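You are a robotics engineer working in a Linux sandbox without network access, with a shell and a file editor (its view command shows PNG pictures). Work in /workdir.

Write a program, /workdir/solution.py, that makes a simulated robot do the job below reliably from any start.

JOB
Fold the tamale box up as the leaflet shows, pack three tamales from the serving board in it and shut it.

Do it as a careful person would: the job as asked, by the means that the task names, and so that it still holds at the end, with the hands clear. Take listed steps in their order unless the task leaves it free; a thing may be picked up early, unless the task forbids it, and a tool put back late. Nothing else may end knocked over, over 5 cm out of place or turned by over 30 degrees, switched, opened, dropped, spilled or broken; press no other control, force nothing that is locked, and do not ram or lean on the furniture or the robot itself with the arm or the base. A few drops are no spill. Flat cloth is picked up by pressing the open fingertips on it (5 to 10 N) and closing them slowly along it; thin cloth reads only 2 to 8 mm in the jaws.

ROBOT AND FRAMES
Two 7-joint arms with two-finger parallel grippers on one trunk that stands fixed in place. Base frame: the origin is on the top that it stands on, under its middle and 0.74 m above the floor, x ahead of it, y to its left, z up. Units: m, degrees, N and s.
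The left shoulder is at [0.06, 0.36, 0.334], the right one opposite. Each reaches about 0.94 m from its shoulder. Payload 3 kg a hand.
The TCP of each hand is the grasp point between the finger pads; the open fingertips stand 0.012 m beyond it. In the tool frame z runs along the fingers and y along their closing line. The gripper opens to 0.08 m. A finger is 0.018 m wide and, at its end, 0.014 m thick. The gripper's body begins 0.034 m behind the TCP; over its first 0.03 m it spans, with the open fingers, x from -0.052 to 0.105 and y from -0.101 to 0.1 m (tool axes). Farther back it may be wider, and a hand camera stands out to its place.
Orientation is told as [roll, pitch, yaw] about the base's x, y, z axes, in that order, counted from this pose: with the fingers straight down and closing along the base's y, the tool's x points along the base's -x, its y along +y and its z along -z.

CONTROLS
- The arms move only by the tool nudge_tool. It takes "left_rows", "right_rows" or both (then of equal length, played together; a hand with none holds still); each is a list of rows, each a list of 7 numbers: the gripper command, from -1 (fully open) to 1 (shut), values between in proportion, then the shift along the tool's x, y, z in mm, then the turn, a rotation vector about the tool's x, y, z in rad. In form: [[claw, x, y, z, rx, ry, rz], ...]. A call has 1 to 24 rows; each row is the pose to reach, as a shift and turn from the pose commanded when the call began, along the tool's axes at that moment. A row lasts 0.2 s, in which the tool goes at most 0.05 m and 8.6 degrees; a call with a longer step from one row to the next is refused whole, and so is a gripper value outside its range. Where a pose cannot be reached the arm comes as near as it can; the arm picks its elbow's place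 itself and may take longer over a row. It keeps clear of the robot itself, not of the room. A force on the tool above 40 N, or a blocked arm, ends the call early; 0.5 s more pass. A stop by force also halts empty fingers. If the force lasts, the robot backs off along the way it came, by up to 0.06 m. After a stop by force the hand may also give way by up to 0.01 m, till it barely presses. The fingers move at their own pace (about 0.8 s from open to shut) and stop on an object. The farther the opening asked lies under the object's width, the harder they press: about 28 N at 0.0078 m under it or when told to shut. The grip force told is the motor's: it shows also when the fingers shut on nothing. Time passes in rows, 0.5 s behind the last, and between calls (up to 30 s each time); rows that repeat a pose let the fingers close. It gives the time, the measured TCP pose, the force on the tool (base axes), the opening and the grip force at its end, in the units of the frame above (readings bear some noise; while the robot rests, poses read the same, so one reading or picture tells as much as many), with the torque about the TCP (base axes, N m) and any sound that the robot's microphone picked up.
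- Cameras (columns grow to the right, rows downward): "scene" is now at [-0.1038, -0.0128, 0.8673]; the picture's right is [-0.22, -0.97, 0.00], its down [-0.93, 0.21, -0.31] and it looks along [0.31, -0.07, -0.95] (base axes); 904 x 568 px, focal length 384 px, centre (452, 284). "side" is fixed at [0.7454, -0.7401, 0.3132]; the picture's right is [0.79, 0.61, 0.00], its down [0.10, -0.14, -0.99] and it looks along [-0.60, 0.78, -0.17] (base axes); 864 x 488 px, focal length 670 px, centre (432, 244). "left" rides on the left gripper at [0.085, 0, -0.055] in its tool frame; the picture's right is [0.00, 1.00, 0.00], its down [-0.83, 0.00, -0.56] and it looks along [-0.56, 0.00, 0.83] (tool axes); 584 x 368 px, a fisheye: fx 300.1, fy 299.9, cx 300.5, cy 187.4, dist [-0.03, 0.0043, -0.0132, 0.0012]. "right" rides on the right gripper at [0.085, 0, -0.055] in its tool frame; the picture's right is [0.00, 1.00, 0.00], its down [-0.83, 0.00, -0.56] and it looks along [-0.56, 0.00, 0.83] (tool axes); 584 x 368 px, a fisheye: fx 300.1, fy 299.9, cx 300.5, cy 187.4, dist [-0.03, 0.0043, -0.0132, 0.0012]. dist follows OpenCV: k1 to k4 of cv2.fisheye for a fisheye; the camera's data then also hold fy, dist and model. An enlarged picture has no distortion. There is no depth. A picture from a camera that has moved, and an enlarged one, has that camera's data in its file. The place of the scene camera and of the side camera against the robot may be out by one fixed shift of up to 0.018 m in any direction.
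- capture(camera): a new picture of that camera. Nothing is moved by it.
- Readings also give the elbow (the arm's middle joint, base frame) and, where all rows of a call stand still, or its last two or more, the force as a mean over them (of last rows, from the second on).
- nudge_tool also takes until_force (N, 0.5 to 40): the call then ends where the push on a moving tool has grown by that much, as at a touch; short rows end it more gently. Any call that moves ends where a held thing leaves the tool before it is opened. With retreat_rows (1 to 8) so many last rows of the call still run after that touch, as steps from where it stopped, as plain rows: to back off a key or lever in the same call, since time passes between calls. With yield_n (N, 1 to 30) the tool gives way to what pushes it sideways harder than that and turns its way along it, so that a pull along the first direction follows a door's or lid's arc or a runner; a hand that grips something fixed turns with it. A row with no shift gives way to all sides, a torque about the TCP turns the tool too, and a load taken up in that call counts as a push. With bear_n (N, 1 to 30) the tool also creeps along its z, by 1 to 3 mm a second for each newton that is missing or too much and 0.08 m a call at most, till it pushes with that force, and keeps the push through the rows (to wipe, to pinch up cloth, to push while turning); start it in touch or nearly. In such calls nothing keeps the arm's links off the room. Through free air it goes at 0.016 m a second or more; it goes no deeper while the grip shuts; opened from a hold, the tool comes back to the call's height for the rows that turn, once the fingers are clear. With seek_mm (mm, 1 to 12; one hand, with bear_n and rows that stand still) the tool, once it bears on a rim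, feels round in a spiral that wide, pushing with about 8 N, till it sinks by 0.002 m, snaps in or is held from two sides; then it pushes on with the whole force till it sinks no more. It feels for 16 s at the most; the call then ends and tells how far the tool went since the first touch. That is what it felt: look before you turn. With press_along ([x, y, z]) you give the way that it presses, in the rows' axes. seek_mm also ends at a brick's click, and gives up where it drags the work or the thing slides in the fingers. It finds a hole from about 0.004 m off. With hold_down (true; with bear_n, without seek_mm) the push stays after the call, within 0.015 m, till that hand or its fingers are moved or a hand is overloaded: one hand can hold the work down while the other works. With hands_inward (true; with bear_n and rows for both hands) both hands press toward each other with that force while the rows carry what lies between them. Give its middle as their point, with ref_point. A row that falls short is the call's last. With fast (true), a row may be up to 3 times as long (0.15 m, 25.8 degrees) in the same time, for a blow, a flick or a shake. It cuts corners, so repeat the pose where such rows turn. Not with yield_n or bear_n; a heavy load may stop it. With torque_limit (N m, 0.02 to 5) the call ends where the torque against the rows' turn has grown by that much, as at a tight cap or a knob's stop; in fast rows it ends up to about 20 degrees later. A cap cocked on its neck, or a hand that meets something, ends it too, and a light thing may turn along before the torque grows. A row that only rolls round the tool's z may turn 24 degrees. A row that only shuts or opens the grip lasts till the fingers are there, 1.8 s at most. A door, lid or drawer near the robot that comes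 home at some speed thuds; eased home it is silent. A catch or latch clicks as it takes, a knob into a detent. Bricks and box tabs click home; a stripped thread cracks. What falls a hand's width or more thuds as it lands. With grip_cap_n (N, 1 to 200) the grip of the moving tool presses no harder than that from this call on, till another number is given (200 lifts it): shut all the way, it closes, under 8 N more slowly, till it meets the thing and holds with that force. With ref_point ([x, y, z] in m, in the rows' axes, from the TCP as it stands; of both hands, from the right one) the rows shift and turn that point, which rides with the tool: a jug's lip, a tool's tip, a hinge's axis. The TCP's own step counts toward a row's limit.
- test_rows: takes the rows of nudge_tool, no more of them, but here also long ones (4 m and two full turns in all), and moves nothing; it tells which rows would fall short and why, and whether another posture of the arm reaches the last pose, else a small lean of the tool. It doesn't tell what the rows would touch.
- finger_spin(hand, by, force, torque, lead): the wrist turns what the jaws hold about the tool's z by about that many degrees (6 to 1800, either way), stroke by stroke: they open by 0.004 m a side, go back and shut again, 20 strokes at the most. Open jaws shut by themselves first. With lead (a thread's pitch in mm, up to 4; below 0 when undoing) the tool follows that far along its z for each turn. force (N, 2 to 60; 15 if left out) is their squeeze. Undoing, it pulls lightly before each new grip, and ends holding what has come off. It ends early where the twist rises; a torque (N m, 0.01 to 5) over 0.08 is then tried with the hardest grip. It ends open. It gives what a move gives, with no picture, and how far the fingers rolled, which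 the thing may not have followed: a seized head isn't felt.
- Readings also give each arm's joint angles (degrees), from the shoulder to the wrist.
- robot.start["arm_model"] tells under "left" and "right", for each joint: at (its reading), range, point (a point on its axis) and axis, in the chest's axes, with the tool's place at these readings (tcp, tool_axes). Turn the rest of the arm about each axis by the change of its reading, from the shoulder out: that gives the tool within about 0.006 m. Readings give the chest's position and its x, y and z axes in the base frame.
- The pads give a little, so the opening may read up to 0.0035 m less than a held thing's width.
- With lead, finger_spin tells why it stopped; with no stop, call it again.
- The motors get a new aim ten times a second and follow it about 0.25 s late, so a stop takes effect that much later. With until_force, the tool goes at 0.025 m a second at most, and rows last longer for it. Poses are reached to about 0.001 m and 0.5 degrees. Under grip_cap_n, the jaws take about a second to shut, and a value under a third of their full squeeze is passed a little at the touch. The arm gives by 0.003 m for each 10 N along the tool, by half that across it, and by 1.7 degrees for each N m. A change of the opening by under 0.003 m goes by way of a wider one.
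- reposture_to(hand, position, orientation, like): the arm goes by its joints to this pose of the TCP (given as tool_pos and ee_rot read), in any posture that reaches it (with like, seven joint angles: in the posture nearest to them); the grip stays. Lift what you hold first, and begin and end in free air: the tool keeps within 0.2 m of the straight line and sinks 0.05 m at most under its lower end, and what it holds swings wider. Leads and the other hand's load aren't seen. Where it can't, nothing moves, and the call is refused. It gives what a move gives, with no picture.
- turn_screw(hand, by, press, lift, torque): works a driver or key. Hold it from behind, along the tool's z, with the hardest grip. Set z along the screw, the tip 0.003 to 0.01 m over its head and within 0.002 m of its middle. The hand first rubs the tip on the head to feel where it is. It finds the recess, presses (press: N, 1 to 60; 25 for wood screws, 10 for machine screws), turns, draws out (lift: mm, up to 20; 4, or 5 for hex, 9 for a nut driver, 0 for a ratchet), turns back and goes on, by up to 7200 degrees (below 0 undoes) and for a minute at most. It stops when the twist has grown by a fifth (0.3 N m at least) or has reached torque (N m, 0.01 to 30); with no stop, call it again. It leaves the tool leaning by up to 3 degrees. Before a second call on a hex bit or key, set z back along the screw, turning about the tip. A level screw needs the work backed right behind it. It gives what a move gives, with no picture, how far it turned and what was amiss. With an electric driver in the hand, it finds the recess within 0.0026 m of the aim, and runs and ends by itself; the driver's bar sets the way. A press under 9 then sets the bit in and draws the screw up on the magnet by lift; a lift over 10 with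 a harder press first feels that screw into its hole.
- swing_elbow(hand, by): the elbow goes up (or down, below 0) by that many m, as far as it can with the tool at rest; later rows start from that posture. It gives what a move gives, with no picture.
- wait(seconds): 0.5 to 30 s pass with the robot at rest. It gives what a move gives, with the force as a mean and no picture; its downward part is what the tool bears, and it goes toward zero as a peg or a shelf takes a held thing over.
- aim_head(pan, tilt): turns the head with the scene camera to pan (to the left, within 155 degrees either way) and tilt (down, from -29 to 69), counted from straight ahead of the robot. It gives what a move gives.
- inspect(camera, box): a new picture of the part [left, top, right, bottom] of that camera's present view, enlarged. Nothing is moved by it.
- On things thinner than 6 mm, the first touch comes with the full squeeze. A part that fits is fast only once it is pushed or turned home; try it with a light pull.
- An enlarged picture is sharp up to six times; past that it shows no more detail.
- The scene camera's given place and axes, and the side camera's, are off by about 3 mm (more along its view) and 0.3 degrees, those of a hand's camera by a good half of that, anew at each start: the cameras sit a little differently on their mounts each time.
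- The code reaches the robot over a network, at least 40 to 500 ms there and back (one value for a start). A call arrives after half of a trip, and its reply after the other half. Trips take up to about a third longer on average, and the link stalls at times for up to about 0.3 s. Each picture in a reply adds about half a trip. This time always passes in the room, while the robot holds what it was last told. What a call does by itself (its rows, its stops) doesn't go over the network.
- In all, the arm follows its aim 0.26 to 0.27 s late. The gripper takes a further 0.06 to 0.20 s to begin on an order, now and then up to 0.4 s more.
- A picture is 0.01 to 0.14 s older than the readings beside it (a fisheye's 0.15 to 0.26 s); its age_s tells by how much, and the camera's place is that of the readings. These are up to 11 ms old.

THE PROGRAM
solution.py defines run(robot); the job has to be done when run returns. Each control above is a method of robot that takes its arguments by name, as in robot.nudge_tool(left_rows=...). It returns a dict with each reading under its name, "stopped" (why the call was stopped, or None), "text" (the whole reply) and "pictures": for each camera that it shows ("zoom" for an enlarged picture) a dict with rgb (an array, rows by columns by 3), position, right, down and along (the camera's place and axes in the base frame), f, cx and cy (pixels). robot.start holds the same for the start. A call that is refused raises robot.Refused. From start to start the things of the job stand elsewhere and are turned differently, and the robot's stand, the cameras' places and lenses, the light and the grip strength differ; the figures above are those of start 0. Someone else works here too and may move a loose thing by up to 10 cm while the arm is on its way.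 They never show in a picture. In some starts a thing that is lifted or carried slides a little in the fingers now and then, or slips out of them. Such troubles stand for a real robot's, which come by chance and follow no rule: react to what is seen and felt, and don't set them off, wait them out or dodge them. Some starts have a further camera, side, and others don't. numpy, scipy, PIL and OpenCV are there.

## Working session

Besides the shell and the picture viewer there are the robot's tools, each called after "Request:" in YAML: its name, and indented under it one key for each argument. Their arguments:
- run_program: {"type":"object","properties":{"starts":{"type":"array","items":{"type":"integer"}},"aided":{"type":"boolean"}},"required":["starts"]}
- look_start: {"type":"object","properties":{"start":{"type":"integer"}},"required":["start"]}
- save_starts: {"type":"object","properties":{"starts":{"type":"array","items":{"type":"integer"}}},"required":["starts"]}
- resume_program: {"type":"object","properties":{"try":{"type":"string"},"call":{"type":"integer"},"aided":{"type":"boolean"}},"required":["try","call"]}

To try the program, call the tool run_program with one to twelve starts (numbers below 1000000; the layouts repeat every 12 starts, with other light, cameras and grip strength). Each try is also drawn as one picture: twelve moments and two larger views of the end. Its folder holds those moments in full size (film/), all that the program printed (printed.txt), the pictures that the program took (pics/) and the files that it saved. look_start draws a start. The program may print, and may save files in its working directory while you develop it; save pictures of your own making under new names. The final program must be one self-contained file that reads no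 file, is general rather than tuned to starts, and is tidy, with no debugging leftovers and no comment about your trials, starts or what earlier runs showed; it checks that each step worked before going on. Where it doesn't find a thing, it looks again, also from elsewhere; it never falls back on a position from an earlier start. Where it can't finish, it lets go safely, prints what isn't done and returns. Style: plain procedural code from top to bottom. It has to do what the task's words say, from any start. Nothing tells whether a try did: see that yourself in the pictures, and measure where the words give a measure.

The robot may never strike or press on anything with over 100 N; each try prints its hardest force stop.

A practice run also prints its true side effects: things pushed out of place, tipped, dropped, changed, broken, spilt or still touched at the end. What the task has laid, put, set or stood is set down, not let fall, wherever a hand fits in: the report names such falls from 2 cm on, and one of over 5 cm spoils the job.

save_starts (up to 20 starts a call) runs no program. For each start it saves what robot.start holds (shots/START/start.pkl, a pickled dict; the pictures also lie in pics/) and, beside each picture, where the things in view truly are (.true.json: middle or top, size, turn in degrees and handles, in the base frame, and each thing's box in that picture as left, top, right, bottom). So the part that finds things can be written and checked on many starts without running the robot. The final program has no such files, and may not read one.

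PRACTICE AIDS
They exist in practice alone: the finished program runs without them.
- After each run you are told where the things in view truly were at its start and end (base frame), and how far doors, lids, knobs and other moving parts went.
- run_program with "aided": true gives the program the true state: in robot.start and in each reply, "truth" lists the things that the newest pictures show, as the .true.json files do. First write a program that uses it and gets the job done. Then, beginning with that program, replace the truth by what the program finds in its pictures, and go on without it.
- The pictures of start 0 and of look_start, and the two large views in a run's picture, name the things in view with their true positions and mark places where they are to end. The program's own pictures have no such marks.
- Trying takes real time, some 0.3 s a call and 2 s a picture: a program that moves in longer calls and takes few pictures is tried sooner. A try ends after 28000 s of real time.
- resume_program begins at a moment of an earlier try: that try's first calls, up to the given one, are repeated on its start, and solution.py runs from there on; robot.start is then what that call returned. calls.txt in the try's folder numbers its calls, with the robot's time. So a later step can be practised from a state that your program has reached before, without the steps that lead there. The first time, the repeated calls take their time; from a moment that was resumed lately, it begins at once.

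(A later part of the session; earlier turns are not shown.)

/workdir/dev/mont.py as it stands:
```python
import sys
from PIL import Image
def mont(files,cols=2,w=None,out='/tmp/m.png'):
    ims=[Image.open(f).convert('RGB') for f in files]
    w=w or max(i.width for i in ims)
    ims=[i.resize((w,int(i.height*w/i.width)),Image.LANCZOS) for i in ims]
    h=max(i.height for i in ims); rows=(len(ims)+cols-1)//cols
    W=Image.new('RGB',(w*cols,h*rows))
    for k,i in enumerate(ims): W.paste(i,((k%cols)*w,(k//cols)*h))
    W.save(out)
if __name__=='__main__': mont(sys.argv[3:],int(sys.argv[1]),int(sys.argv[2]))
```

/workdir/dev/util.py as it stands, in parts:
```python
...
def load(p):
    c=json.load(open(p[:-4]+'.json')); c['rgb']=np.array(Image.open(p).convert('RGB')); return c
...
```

```bash
cd /workdir; ls runs/080_start7/pics; python3 dev/mont.py 3 584 $(ls runs/080_start7/pics/*_left.png | tail -6)
```

```text
350_scene.json
350_scene.png
365_side.json
365_side.png
370_left.json
370_left.png
374_left.json
374_left.png
376_left.json
376_left.png
378_side.json
378_side.png
379_left.json
379_left.png
383_side.json
383_side.png
384_left.json
384_left.png
```

View /tmp/m.png

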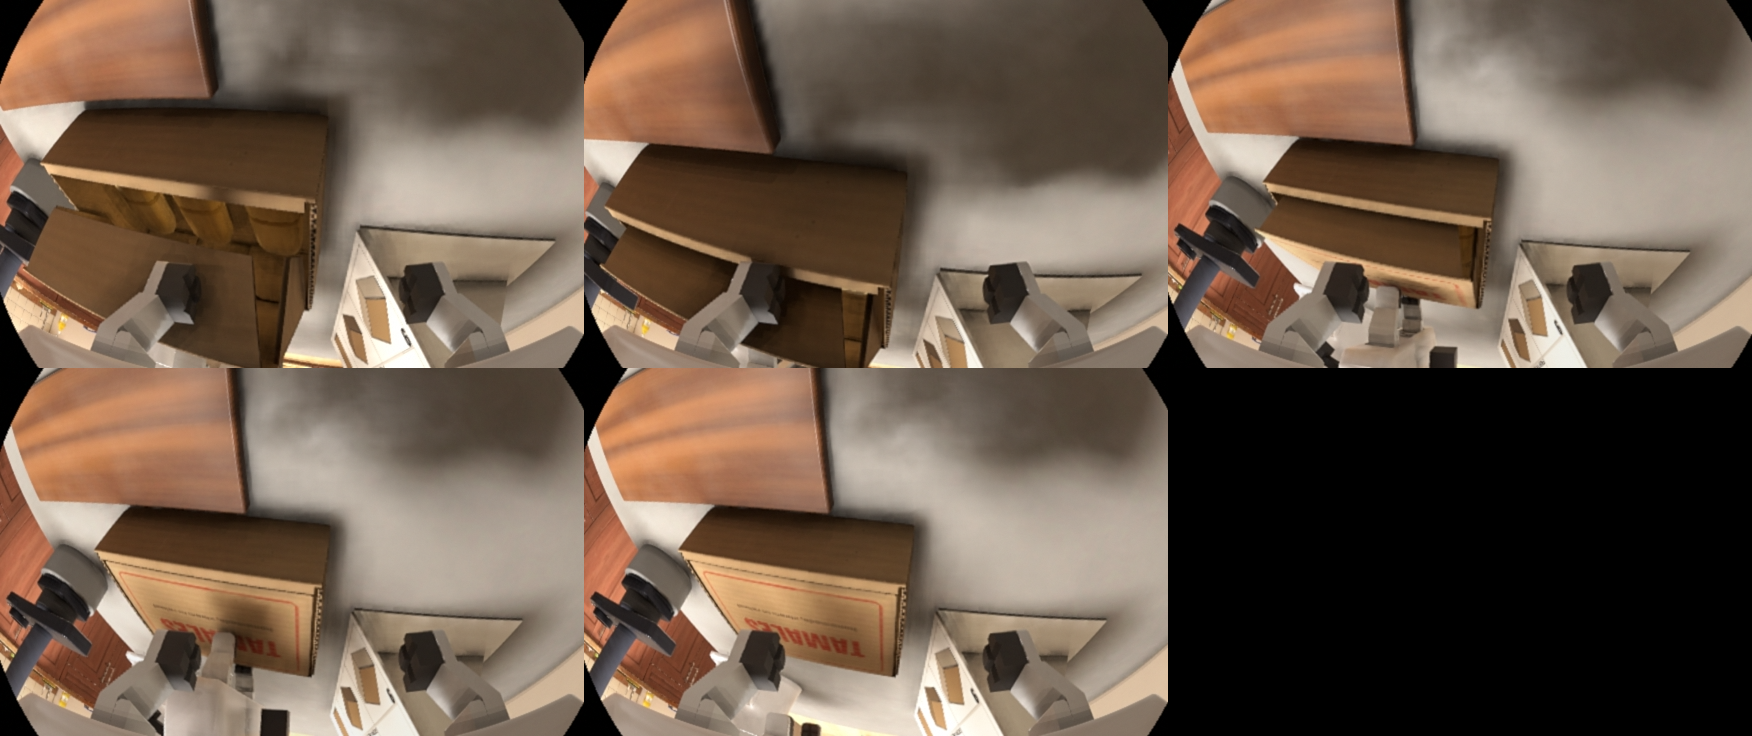

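View /workdir/runs/080_start7/film.png

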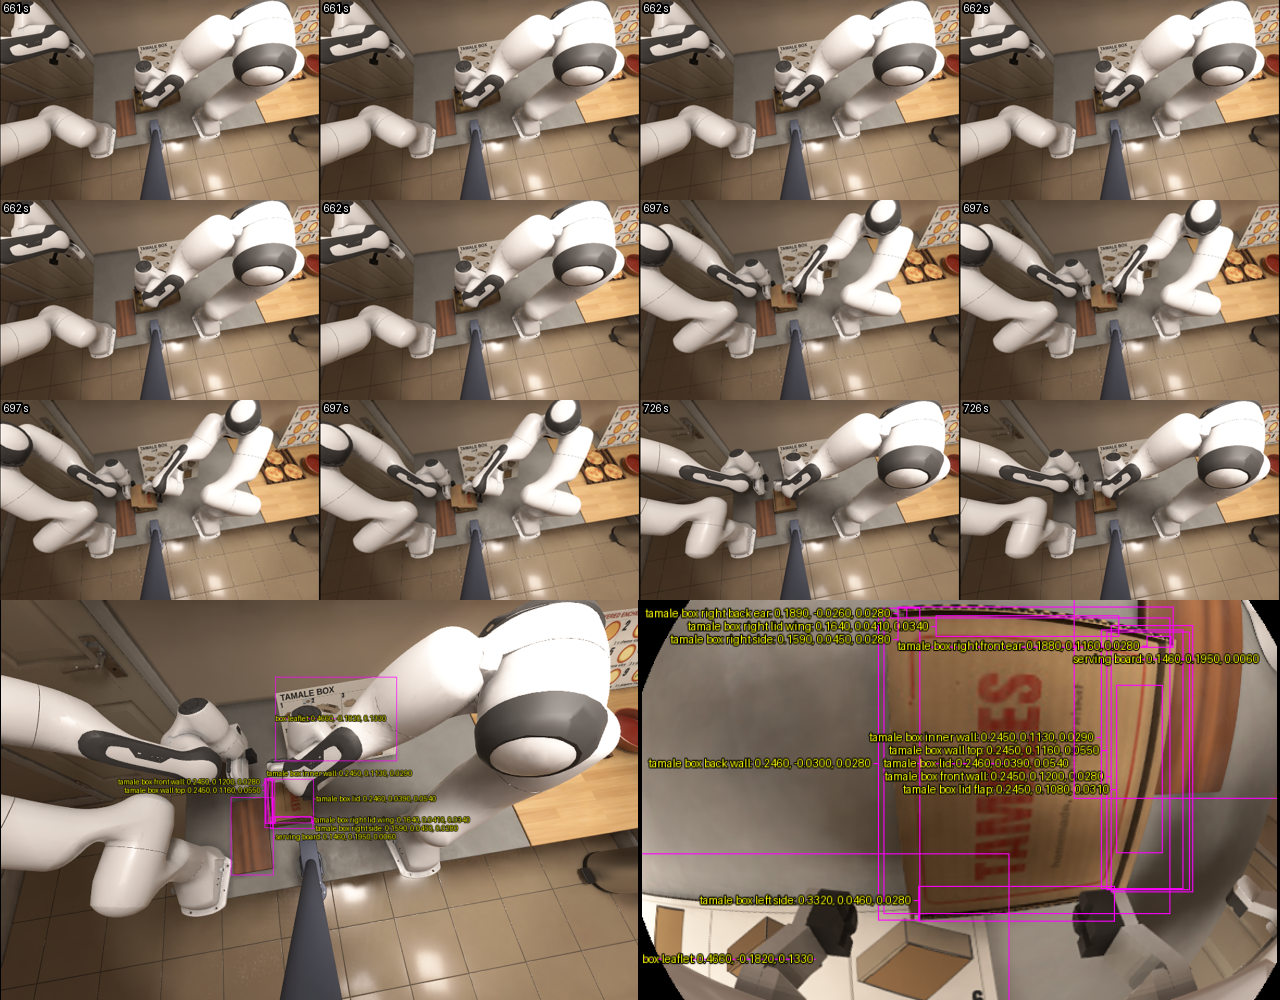

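```bash
cd /workdir; grep -l "click" runs/*/printed.txt; cat runs/063_start7/printed.txt | cut -c1-330 | tail -22; cat dev/e31.py dev/e30.py; cat /tmp/mk2.py; tail -32 runs/062_start7/printed.txt | cut -c1-260
```

```text
runs/063_start7/printed.txt
shut t=286 F=[-45.0 -71.0 19.8] e=[-1.0 -1.3 -1.0] f=[-0.3 -0.3 11.5] q4,5=146,-42  | front=90 inner=107 Ffe=90 Fs=90 Nfe=90 Ns=89 top=73 box=[227.0 132.0 17.0]
     9.2 37.3 {}
down t=287 F=[-45.0 -71.0 19.7] e=[-1.0 -1.3 1.4] f=[-1.4 -1.6 16.7] q4,5=146,-42  | front=90 inner=107 Ffe=90 Fs=90 Nfe=90 Ns=89 top=73 box=[227.0 132.0 17.0]
     9.2 37.1 {}
down t=289 F=[-45.0 -70.7 19.6] e=[-1.0 -1.0 3.8] f=[-3.2 -5.9 25.8] q4,5=146,-42  | front=90 inner=106 Ffe=90 Fs=90 Nfe=90 Ns=89 top=74 box=[227.0 132.0 17.0]
     9.2 36.5 {}
down t=290 F=[-45.1 -70.5 19.3] e=[-1.0 -0.8 6.0] f=[-3.9 -7.6 31.6] q4,5=146,-42  | front=90 inner=105 Ffe=90 Fs=90 Nfe=90 Ns=89 top=75 box=[227.0 132.0 17.0]
     9.3 36.5 {}
down t=292 F=[-44.9 -70.1 18.7] e=[-0.8 -0.4 7.9] f=[-1.9 -6.9 35.9] q4,5=146,-43  | front=90 inner=101 Ffe=90 Fs=90 Nfe=90 Ns=89 top=80 box=[227.0 132.0 17.0]
     9.3 37.4 {'heard': 'click, click'}
open t=294 F=[-45.7 -70.6 18.5] e=[-1.6 -0.9 7.7] f=[-0.3 0.3 -0.0] q4,5=146,-43  | front=90 inner=99 Ffe=90 Fs=90 Nfe=90 Ns=89 top=80 box=[226.0 132.0 16.0]
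     30.1 0.2 {}
   SNAP front=90 inner=94 Ffe=90 Fs=90 Nfe=90 Ns=89 top=85 box=[226.0 132.0 16.0]
def main(robot):
    resume(robot, -1, {'L': claw(36), 'F': SHUT}); foot = 370; S.cmd['L'] = shifted(S.cmd['L'], z=-5.9)
    move(F=[at(-75, -15, 36, 0, -4), at(-112, -15, 30, 0, -4), at(-120, -15, 80, 0, 5)], step=8, settle=1, tag='back')
    go('F', pose(130, 0, 110, 30, 15), 20); aside('F'); lift('L', 25); move(L=[at(65, -35, 95, -45, 12)]); locate()
    ears(foot); bear('L', 15)
    front_up(-15); front_second(-15); roll(-15, -45); grip('F', SHUT, 3, tag='shut'); heard(); snap('side', 'left')
def main(robot):
    resume(robot, -1, {'L': SHUT, 'F': SHUT}); S.hold = ('L', 1, 48, -90, 22); S.lean = 0; S.cmd['L'] = shifted(S.cmd['L'], z=-1.1)
    front_second(-15); roll(-15, -45); grip('F', SHUT, 3, tag='shut'); heard(); snap('side', 'left')
def main(robot):
    aided_begin(robot); foot = S.foot
    sides(foot); ears(foot); front_up(-15); front_second(-15); roll(-15, -45); lift('F',70)
    print('DONE', np.round(robot.q['L']).tolist(), np.round(robot.q['F']).tolist())
shut t=286 F=[-44.2 -69.8 20.6] e=[-0.1 -0.1 -0.2] f=[1.0 1.3 10.9] q4,5=146,-42  | front=90 inner=104 Ffe=90 Fs=90 Ns=90 top=71 box=[227.0 131.0 16.0]
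     12.5 8.7 {}
down t=287 F=[-43.9 -69.7 17.7] e=[0.2 -0.0 -0.1] f=[-0.7 3.4 11.7] q4,5=146,-42  | front=90 inner=104 Ffe=90 Fs=90 Ns=90 top=70 box=[227.0 131.0 16.0]
     12.7 8.7 {}
down t=289 F=[-44.3 -69.4 14.1] e=[-0.2 0.3 -0.7] f=[0.2 -1.1 12.5] q4,5=146,-43  | front=90 inner=105 Ffe=90 Fs=90 Ns=90 top=70 box=[227.0 131.0 16.0]
     13.0 9.2 {}
down t=290 F=[-44.4 -69.4 13.8] e=[-0.3 0.3 2.0] f=[-0.2 -3.2 18.3] q4,5=146,-43  | front=90 inner=106 Ffe=90 Fs=90 Ns=90 top=70 box=[227.0 131.0 16.0]
     12.5 9.3 {}
open t=293 F=[-44.8 -69.4 14.0] e=[-0.8 0.3 2.2] f=[-0.3 0.0 0.1] q4,5=146,-43  | front=90 inner=106 Ffe=90 Fs=90 Ns=90 top=70 box=[226.0 132.0 16.0]
     30.1 0.0 {}
   SNAP front=90 inner=105 Ffe=90 Fs=90 Nfe=90 Ns=90 top=70 box=[226.0 132.0 16.0]
```

```bash
cd /workdir; python3 - <<'E'
import json,glob
for k in range(12):
    t=json.load(open(glob.glob(f'shots/{k}/pics/*scene.true.json')[0]))['things']
    if k in (0,7):
        for x in t: print({a:b for a,b in x.items()})
    print(k,[(x['name'],x.get('size')) for x in t if x['name'] in ('tamale box','tamale','tamale box lid')])
E
cat dev/util.py; cat runs/080_start7/pics/384_left.json
```

```text
{'name': 'tamale box', 'centre': [0.153, 0.098, 0.002], 'size': [0.173, 0.148, 0.003], 'yaw': -8.0, 'tilt': 0, 'foot_top_z': [0.0, 0.003], 'box': [344, 276, 411, 354]}
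{'name': 'tamale', 'centre': [0.072, -0.195, 0.022], 'size': [0.036, 0.104, 0.02], 'yaw': 5.0, 'tilt': 0, 'foot_top_z': [0.012, 0.032], 'box': [486, 304, 533, 330]}
{'name': 'tamale box inside', 'top': [0.153, 0.1, 0.003], 'size': [0.146, 0.111], 'yaw': -8.0}
{'name': 'tamale', 'centre': [0.154, -0.195, 0.022], 'size': [0.036, 0.104, 0.02], 'yaw': 0.0, 'tilt': 0, 'foot_top_z': [0.012, 0.032], 'box': [477, 273, 523, 295]}
{'name': 'tamale', 'centre': [0.236, -0.195, 0.022], 'size': [0.036, 0.104, 0.02], 'yaw': -5.0, 'tilt': 0, 'foot_top_z': [0.012, 0.032], 'box': [469, 243, 513, 261]}
{'name': 'tamale box right side', 'centre': [0.265, 0.083, 0.002], 'moves': 'turns', 'axis': [-0.13, -0.99, 0.0], 'pivot': [0.239, 0.087, 0.002], 'now': -0.0, 'shut_open': [90.0, 0.0], 'box': [346, 256, 406, 281]}
{'name': 'tamale box right back ear', 'centre': [0.278, 0.182, 0.002], 'handles': [[0.277, 0.205, 0.002]], 'moves': 'turns', 'axis': [0.99, -0.13, 0.0], 'pivot': [0.275, 0.153, 0.002], 'now': 0.0, 'shut_open': [90.0, 0.0], 'box': [321, 261, 346, 282]}
0 [('tamale box', [0.173, 0.148, 0.003]), ('tamale', [0.036, 0.104, 0.02]), ('tamale', [0.036, 0.104, 0.02]), ('tamale', [0.036, 0.104, 0.02])]
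1 [('tamale box', [0.173, 0.148, 0.003]), ('tamale', [0.036, 0.104, 0.02]), ('tamale', [0.036, 0.104, 0.02]), ('tamale', [0.036, 0.104, 0.02])]
2 [('tamale box', [0.173, 0.148, 0.003]), ('tamale', [0.036, 0.104, 0.02]), ('tamale', [0.036, 0.104, 0.02]), ('tamale', [0.036, 0.104, 0.02])]
3 [('tamale box', [0.173, 0.148, 0.003]), ('tamale', [0.036, 0.104, 0.02]), ('tamale', [0.036, 0.104, 0.02]), ('tamale', [0.036, 0.104, 0.02])]
4 [('tamale box', [0.173, 0.148, 0.003]), ('tamale', [0.036, 0.104, 0.02]), ('tamale', [0.036, 0.104, 0.02]), ('tamale', [0.036, 0.104, 0.02])]
5 [('tamale box', [0.173, 0.148, 0.003]), ('tamale', [0.036, 0.104, 0.02]), ('tamale', [0.036, 0.104, 0.02]), ('tamale', [0.036, 0.104, 0.02])]
6 [('tamale box', [0.173, 0.148, 0.003]), ('tamale', [0.036, 0.104, 0.02]), ('tamale', [0.036, 0.104, 0.02]), ('tamale', [0.036, 0.104, 0.02])]
{'name': 'tamale box', 'centre': [0.139, -0.133, 0.002], 'size': [0.173, 0.148, 0.003], 'yaw': 174.0, 'tilt': 0, 'foot_top_z': [0.0, 0.003], 'box': [453, 282, 518, 351]}
{'name': 'tamale', 'centre': [0.146, 0.195, 0.022], 'size': [0.036, 0.104, 0.02], 'yaw': -180.0, 'tilt': 0, 'foot_top_z': [0.012, 0.032], 'box': [331, 322, 375, 341]}
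{'name': 'tamale box inside', 'top': [0.139, -0.135, 0.003], 'size': [0.146, 0.111], 'yaw': 174.0}
{'name': 'tamale', 'centre': [0.228, 0.195, 0.022], 'size': [0.036, 0.104, 0.02], 'yaw': -175.0, 'tilt': 0, 'foot_top_z': [0.012, 0.032], 'box': [330, 290, 372, 311]}
{'name': 'tamale', 'centre': [0.064, 0.195, 0.022], 'size': [0.036, 0.104, 0.02], 'yaw': 175.0, 'tilt': 0, 'foot_top_z': [0.012, 0.032], 'box': [333, 356, 378, 374]}
{'name': 'box leaflet', 'centre': [0.466, -0.182, 0.133], 'size': [0.42, 0.193, 0.265], 'yaw': -87.0, 'tilt': 0, 'foot_top_z': [0.0, 0.265], 'box': [389, 103, 572, 247]}
{'name': 'door lever', 'centre': [0.772, 0.612, 0.281], 'handles': [[0.694, 0.642, 0.282]], 'moves': 'turns', 'axis': [-1.0, 0.0, 0.0], 'pivot': [0.752, 0.572, 0.28], 'now': -0.0, 'shut_open': [0.0, 40.0]}
{'name': 'tamale box left front ear', 'centre': [0.261, -0.045, 0.002], 'handles': [[0.253, -0.021, 0.002]], 'moves': 'turns', 'axis': [1.0, -0.1, 0.0], 'pivot': [0.259, -0.074, 0.002], 'now': -0.0, 'shut_open': [90.0, 0.0], 'box': [431, 267, 454, 285]}
{'name': 'serving board', 'centre': [0.146, 0.195, 0.006], 'size': [0.13, 0.26, 0.012], 'yaw': -90.0, 'tilt': 0, 'foot_top_z': [0.0, 0.012], 'box': [326, 280, 386, 390]}
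{'name': 'tamale box left side', 'centre': [0.252, -0.144, 0.002], 'moves': 'turns', 'axis': [-0.1, -1.0, 0.0], 'pivot': [0.225, -0.142, 0.002], 'now': -0.0, 'shut_open': [90.0, 0.0], 'box': [453, 264, 508, 285]}
7 [('tamale box', [0.173, 0.148, 0.003]), ('tamale', [0.036, 0.104, 0.02]), ('tamale', [0.036, 0.104, 0.02]), ('tamale', [0.036, 0.104, 0.02])]
8 [('tamale box', [0.173, 0.148, 0.003]), ('tamale', [0.036, 0.104, 0.02]), ('tamale', [0.036, 0.104, 0.02]), ('tamale', [0.036, 0.104, 0.02])]
9 [('tamale box', [0.173, 0.148, 0.003]), ('tamale', [0.036, 0.104, 0.02]), ('tamale', [0.036, 0.104, 0.02]), ('tamale', [0.036, 0.104, 0.02])]
10 [('tamale box', [0.173, 0.148, 0.003]), ('tamale', [0.036, 0.104, 0.02]), ('tamale', [0.036, 0.104, 0.02]), ('tamale', [0.036, 0.104, 0.02])]
11 [('tamale box', [0.173, 0.148, 0.003]), ('tamale', [0.036, 0.104, 0.02]), ('tamale', [0.036, 0.104, 0.02]), ('tamale', [0.036, 0.104, 0.02])]
import numpy as np, json, cv2
from PIL import Image
def load(p):
    c=json.load(open(p[:-4]+'.json')); c['rgb']=np.array(Image.open(p).convert('RGB')); return c
def project(c,P):
    P=np.asarray(P,float)
    d=P-np.array(c['position']); x=d@np.array(c['right']); y=d@np.array(c['down']); z=d@np.array(c['along'])
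    if c.get('model')=='fisheye':
        r=np.hypot(x,y)+1e-12; th=np.arctan2(r,z); k=c['dist']
        td=th*(1+k[0]*th**2+k[1]*th**4+k[2]*th**6+k[3]*th**8)
        return np.stack([c['f']*td*x/r+c['cx'],c['fy']*td*y/r+c['cy']],-1)
    return np.stack([c['f']*x/z+c['cx'],c['f']*y/z+c['cy']],-1)
def rect(c,cx,cy,yaw,xr,yr,res,z=0.003):
    xs=np.arange(xr[0],xr[1],res); ys=np.arange(yr[1],yr[0],-res)
    X,Y=np.meshgrid(xs,ys); a=np.radians(yaw)
    P=np.stack([cx+X*np.cos(a)-Y*np.sin(a),cy+X*np.sin(a)+Y*np.cos(a),X*0+z],-1)
    uv=project(c,P).astype(np.float32)
    return cv2.remap(c['rgb'],uv[...,0],uv[...,1],cv2.INTER_CUBIC)
{"position": [0.3378, 0.2557, 0.1596], "right": [0.9855, 0.0015, -0.1694], "down": [0.1244, -0.6856, 0.7173], "along": [-0.115, -0.728, -0.6759], "f": 300.1, "cx": 300.5, "cy": 187.4, "fy": 299.9, "dist": [-0.03, 0.0043, -0.0132, 0.0012], "model": "fisheye", "age_s": 0.22}
```

```bash
cd /workdir; python3 - <<'E'
import json,glob,pickle,numpy as np
for k in range(12):
    ts=[x for f in glob.glob(f'shots/{k}/pics/*.true.json') for x in json.load(open(f))['things'] if x['name']=='box leaflet']
    st=pickle.load(open(f'shots/{k}/start.pkl','rb'))
    print(k, np.round(st['left_tool_pos'],2), np.round(st['right_tool_pos'],2), st['head pan, tilt'], list(st['pictures']), end=' ')
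    if not ts: print(); continue
    t=ts[0]; a=np.radians(t['yaw']); u=np.array([np.cos(a),np.sin(a)]); v=np.array([u[1],-u[0]]); c=1000*np.array(t['centre'][:2])
    print([np.round((c+96.5*v+s*210*u)*[1,-1]).astype(int).tolist() for s in (-1,1)])
E
python3 dev/mont.py 4 480 $(for k in 0 1 2 3 4 5 6 7 8 9 10 11; do ls shots/$k/pics/*scene.png; done)
```

```text
0 [0.6  0.06 0.28] [ 0.5  -0.38  0.26] [-12.9, 71.7] ['scene', 'right', 'left', 'side'] 
1 [0.53 0.43 0.29] [ 0.52 -0.07  0.28] [11.6, 69.2] ['scene', 'right', 'left', 'side'] [[364, -7], [364, 413]]
2 [0.43 0.52 0.34] [0.59 0.   0.33] [5.6, 71.8] ['scene', 'right', 'left', 'side'] [[314, -20], [314, 400]]
3 [0.59 0.35 0.32] [ 0.64 -0.05  0.28] [0.8, 69.3] ['scene', 'right', 'left', 'side'] [[372, -2], [401, 417]]
4 [0.43 0.48 0.24] [ 0.53 -0.    0.33] [-4.6, 67.5] ['scene', 'right', 'left', 'side'] [[415, 2], [285, 402]]
5 [0.57 0.37 0.3 ] [ 0.58 -0.17  0.29] [18.7, 67.5] ['scene', 'right', 'left', 'side'] [[344, 29], [366, 449]]
6 [0.52 0.29 0.25] [ 0.51 -0.08  0.33] [-8.7, 63.2] ['scene', 'right', 'left', 'side'] [[338, 18], [389, 435]]
7 [0.47 0.31 0.27] [ 0.58 -0.07  0.3 ] [-8.9, 69.4] ['scene', 'right', 'left', 'side'] [[359, -23], [381, 397]]
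8 [0.51 0.46 0.26] [ 0.66 -0.12  0.3 ] [14.5, 59.1] ['scene', 'right', 'left', 'side'] [[358, -8], [431, 406]]
9 [0.6  0.3  0.28] [ 0.6  -0.22  0.32] [13.0, 66.4] ['scene', 'right', 'left', 'side'] [[350, -40], [350, 380]]
10 [0.63 0.15 0.25] [ 0.46 -0.39  0.34] [9.4, 71.7] ['scene', 'right', 'left', 'side'] 
11 [0.54 0.2  0.32] [ 0.59 -0.26  0.31] [-5.4, 70.3] ['scene', 'right', 'left', 'side'] 
```

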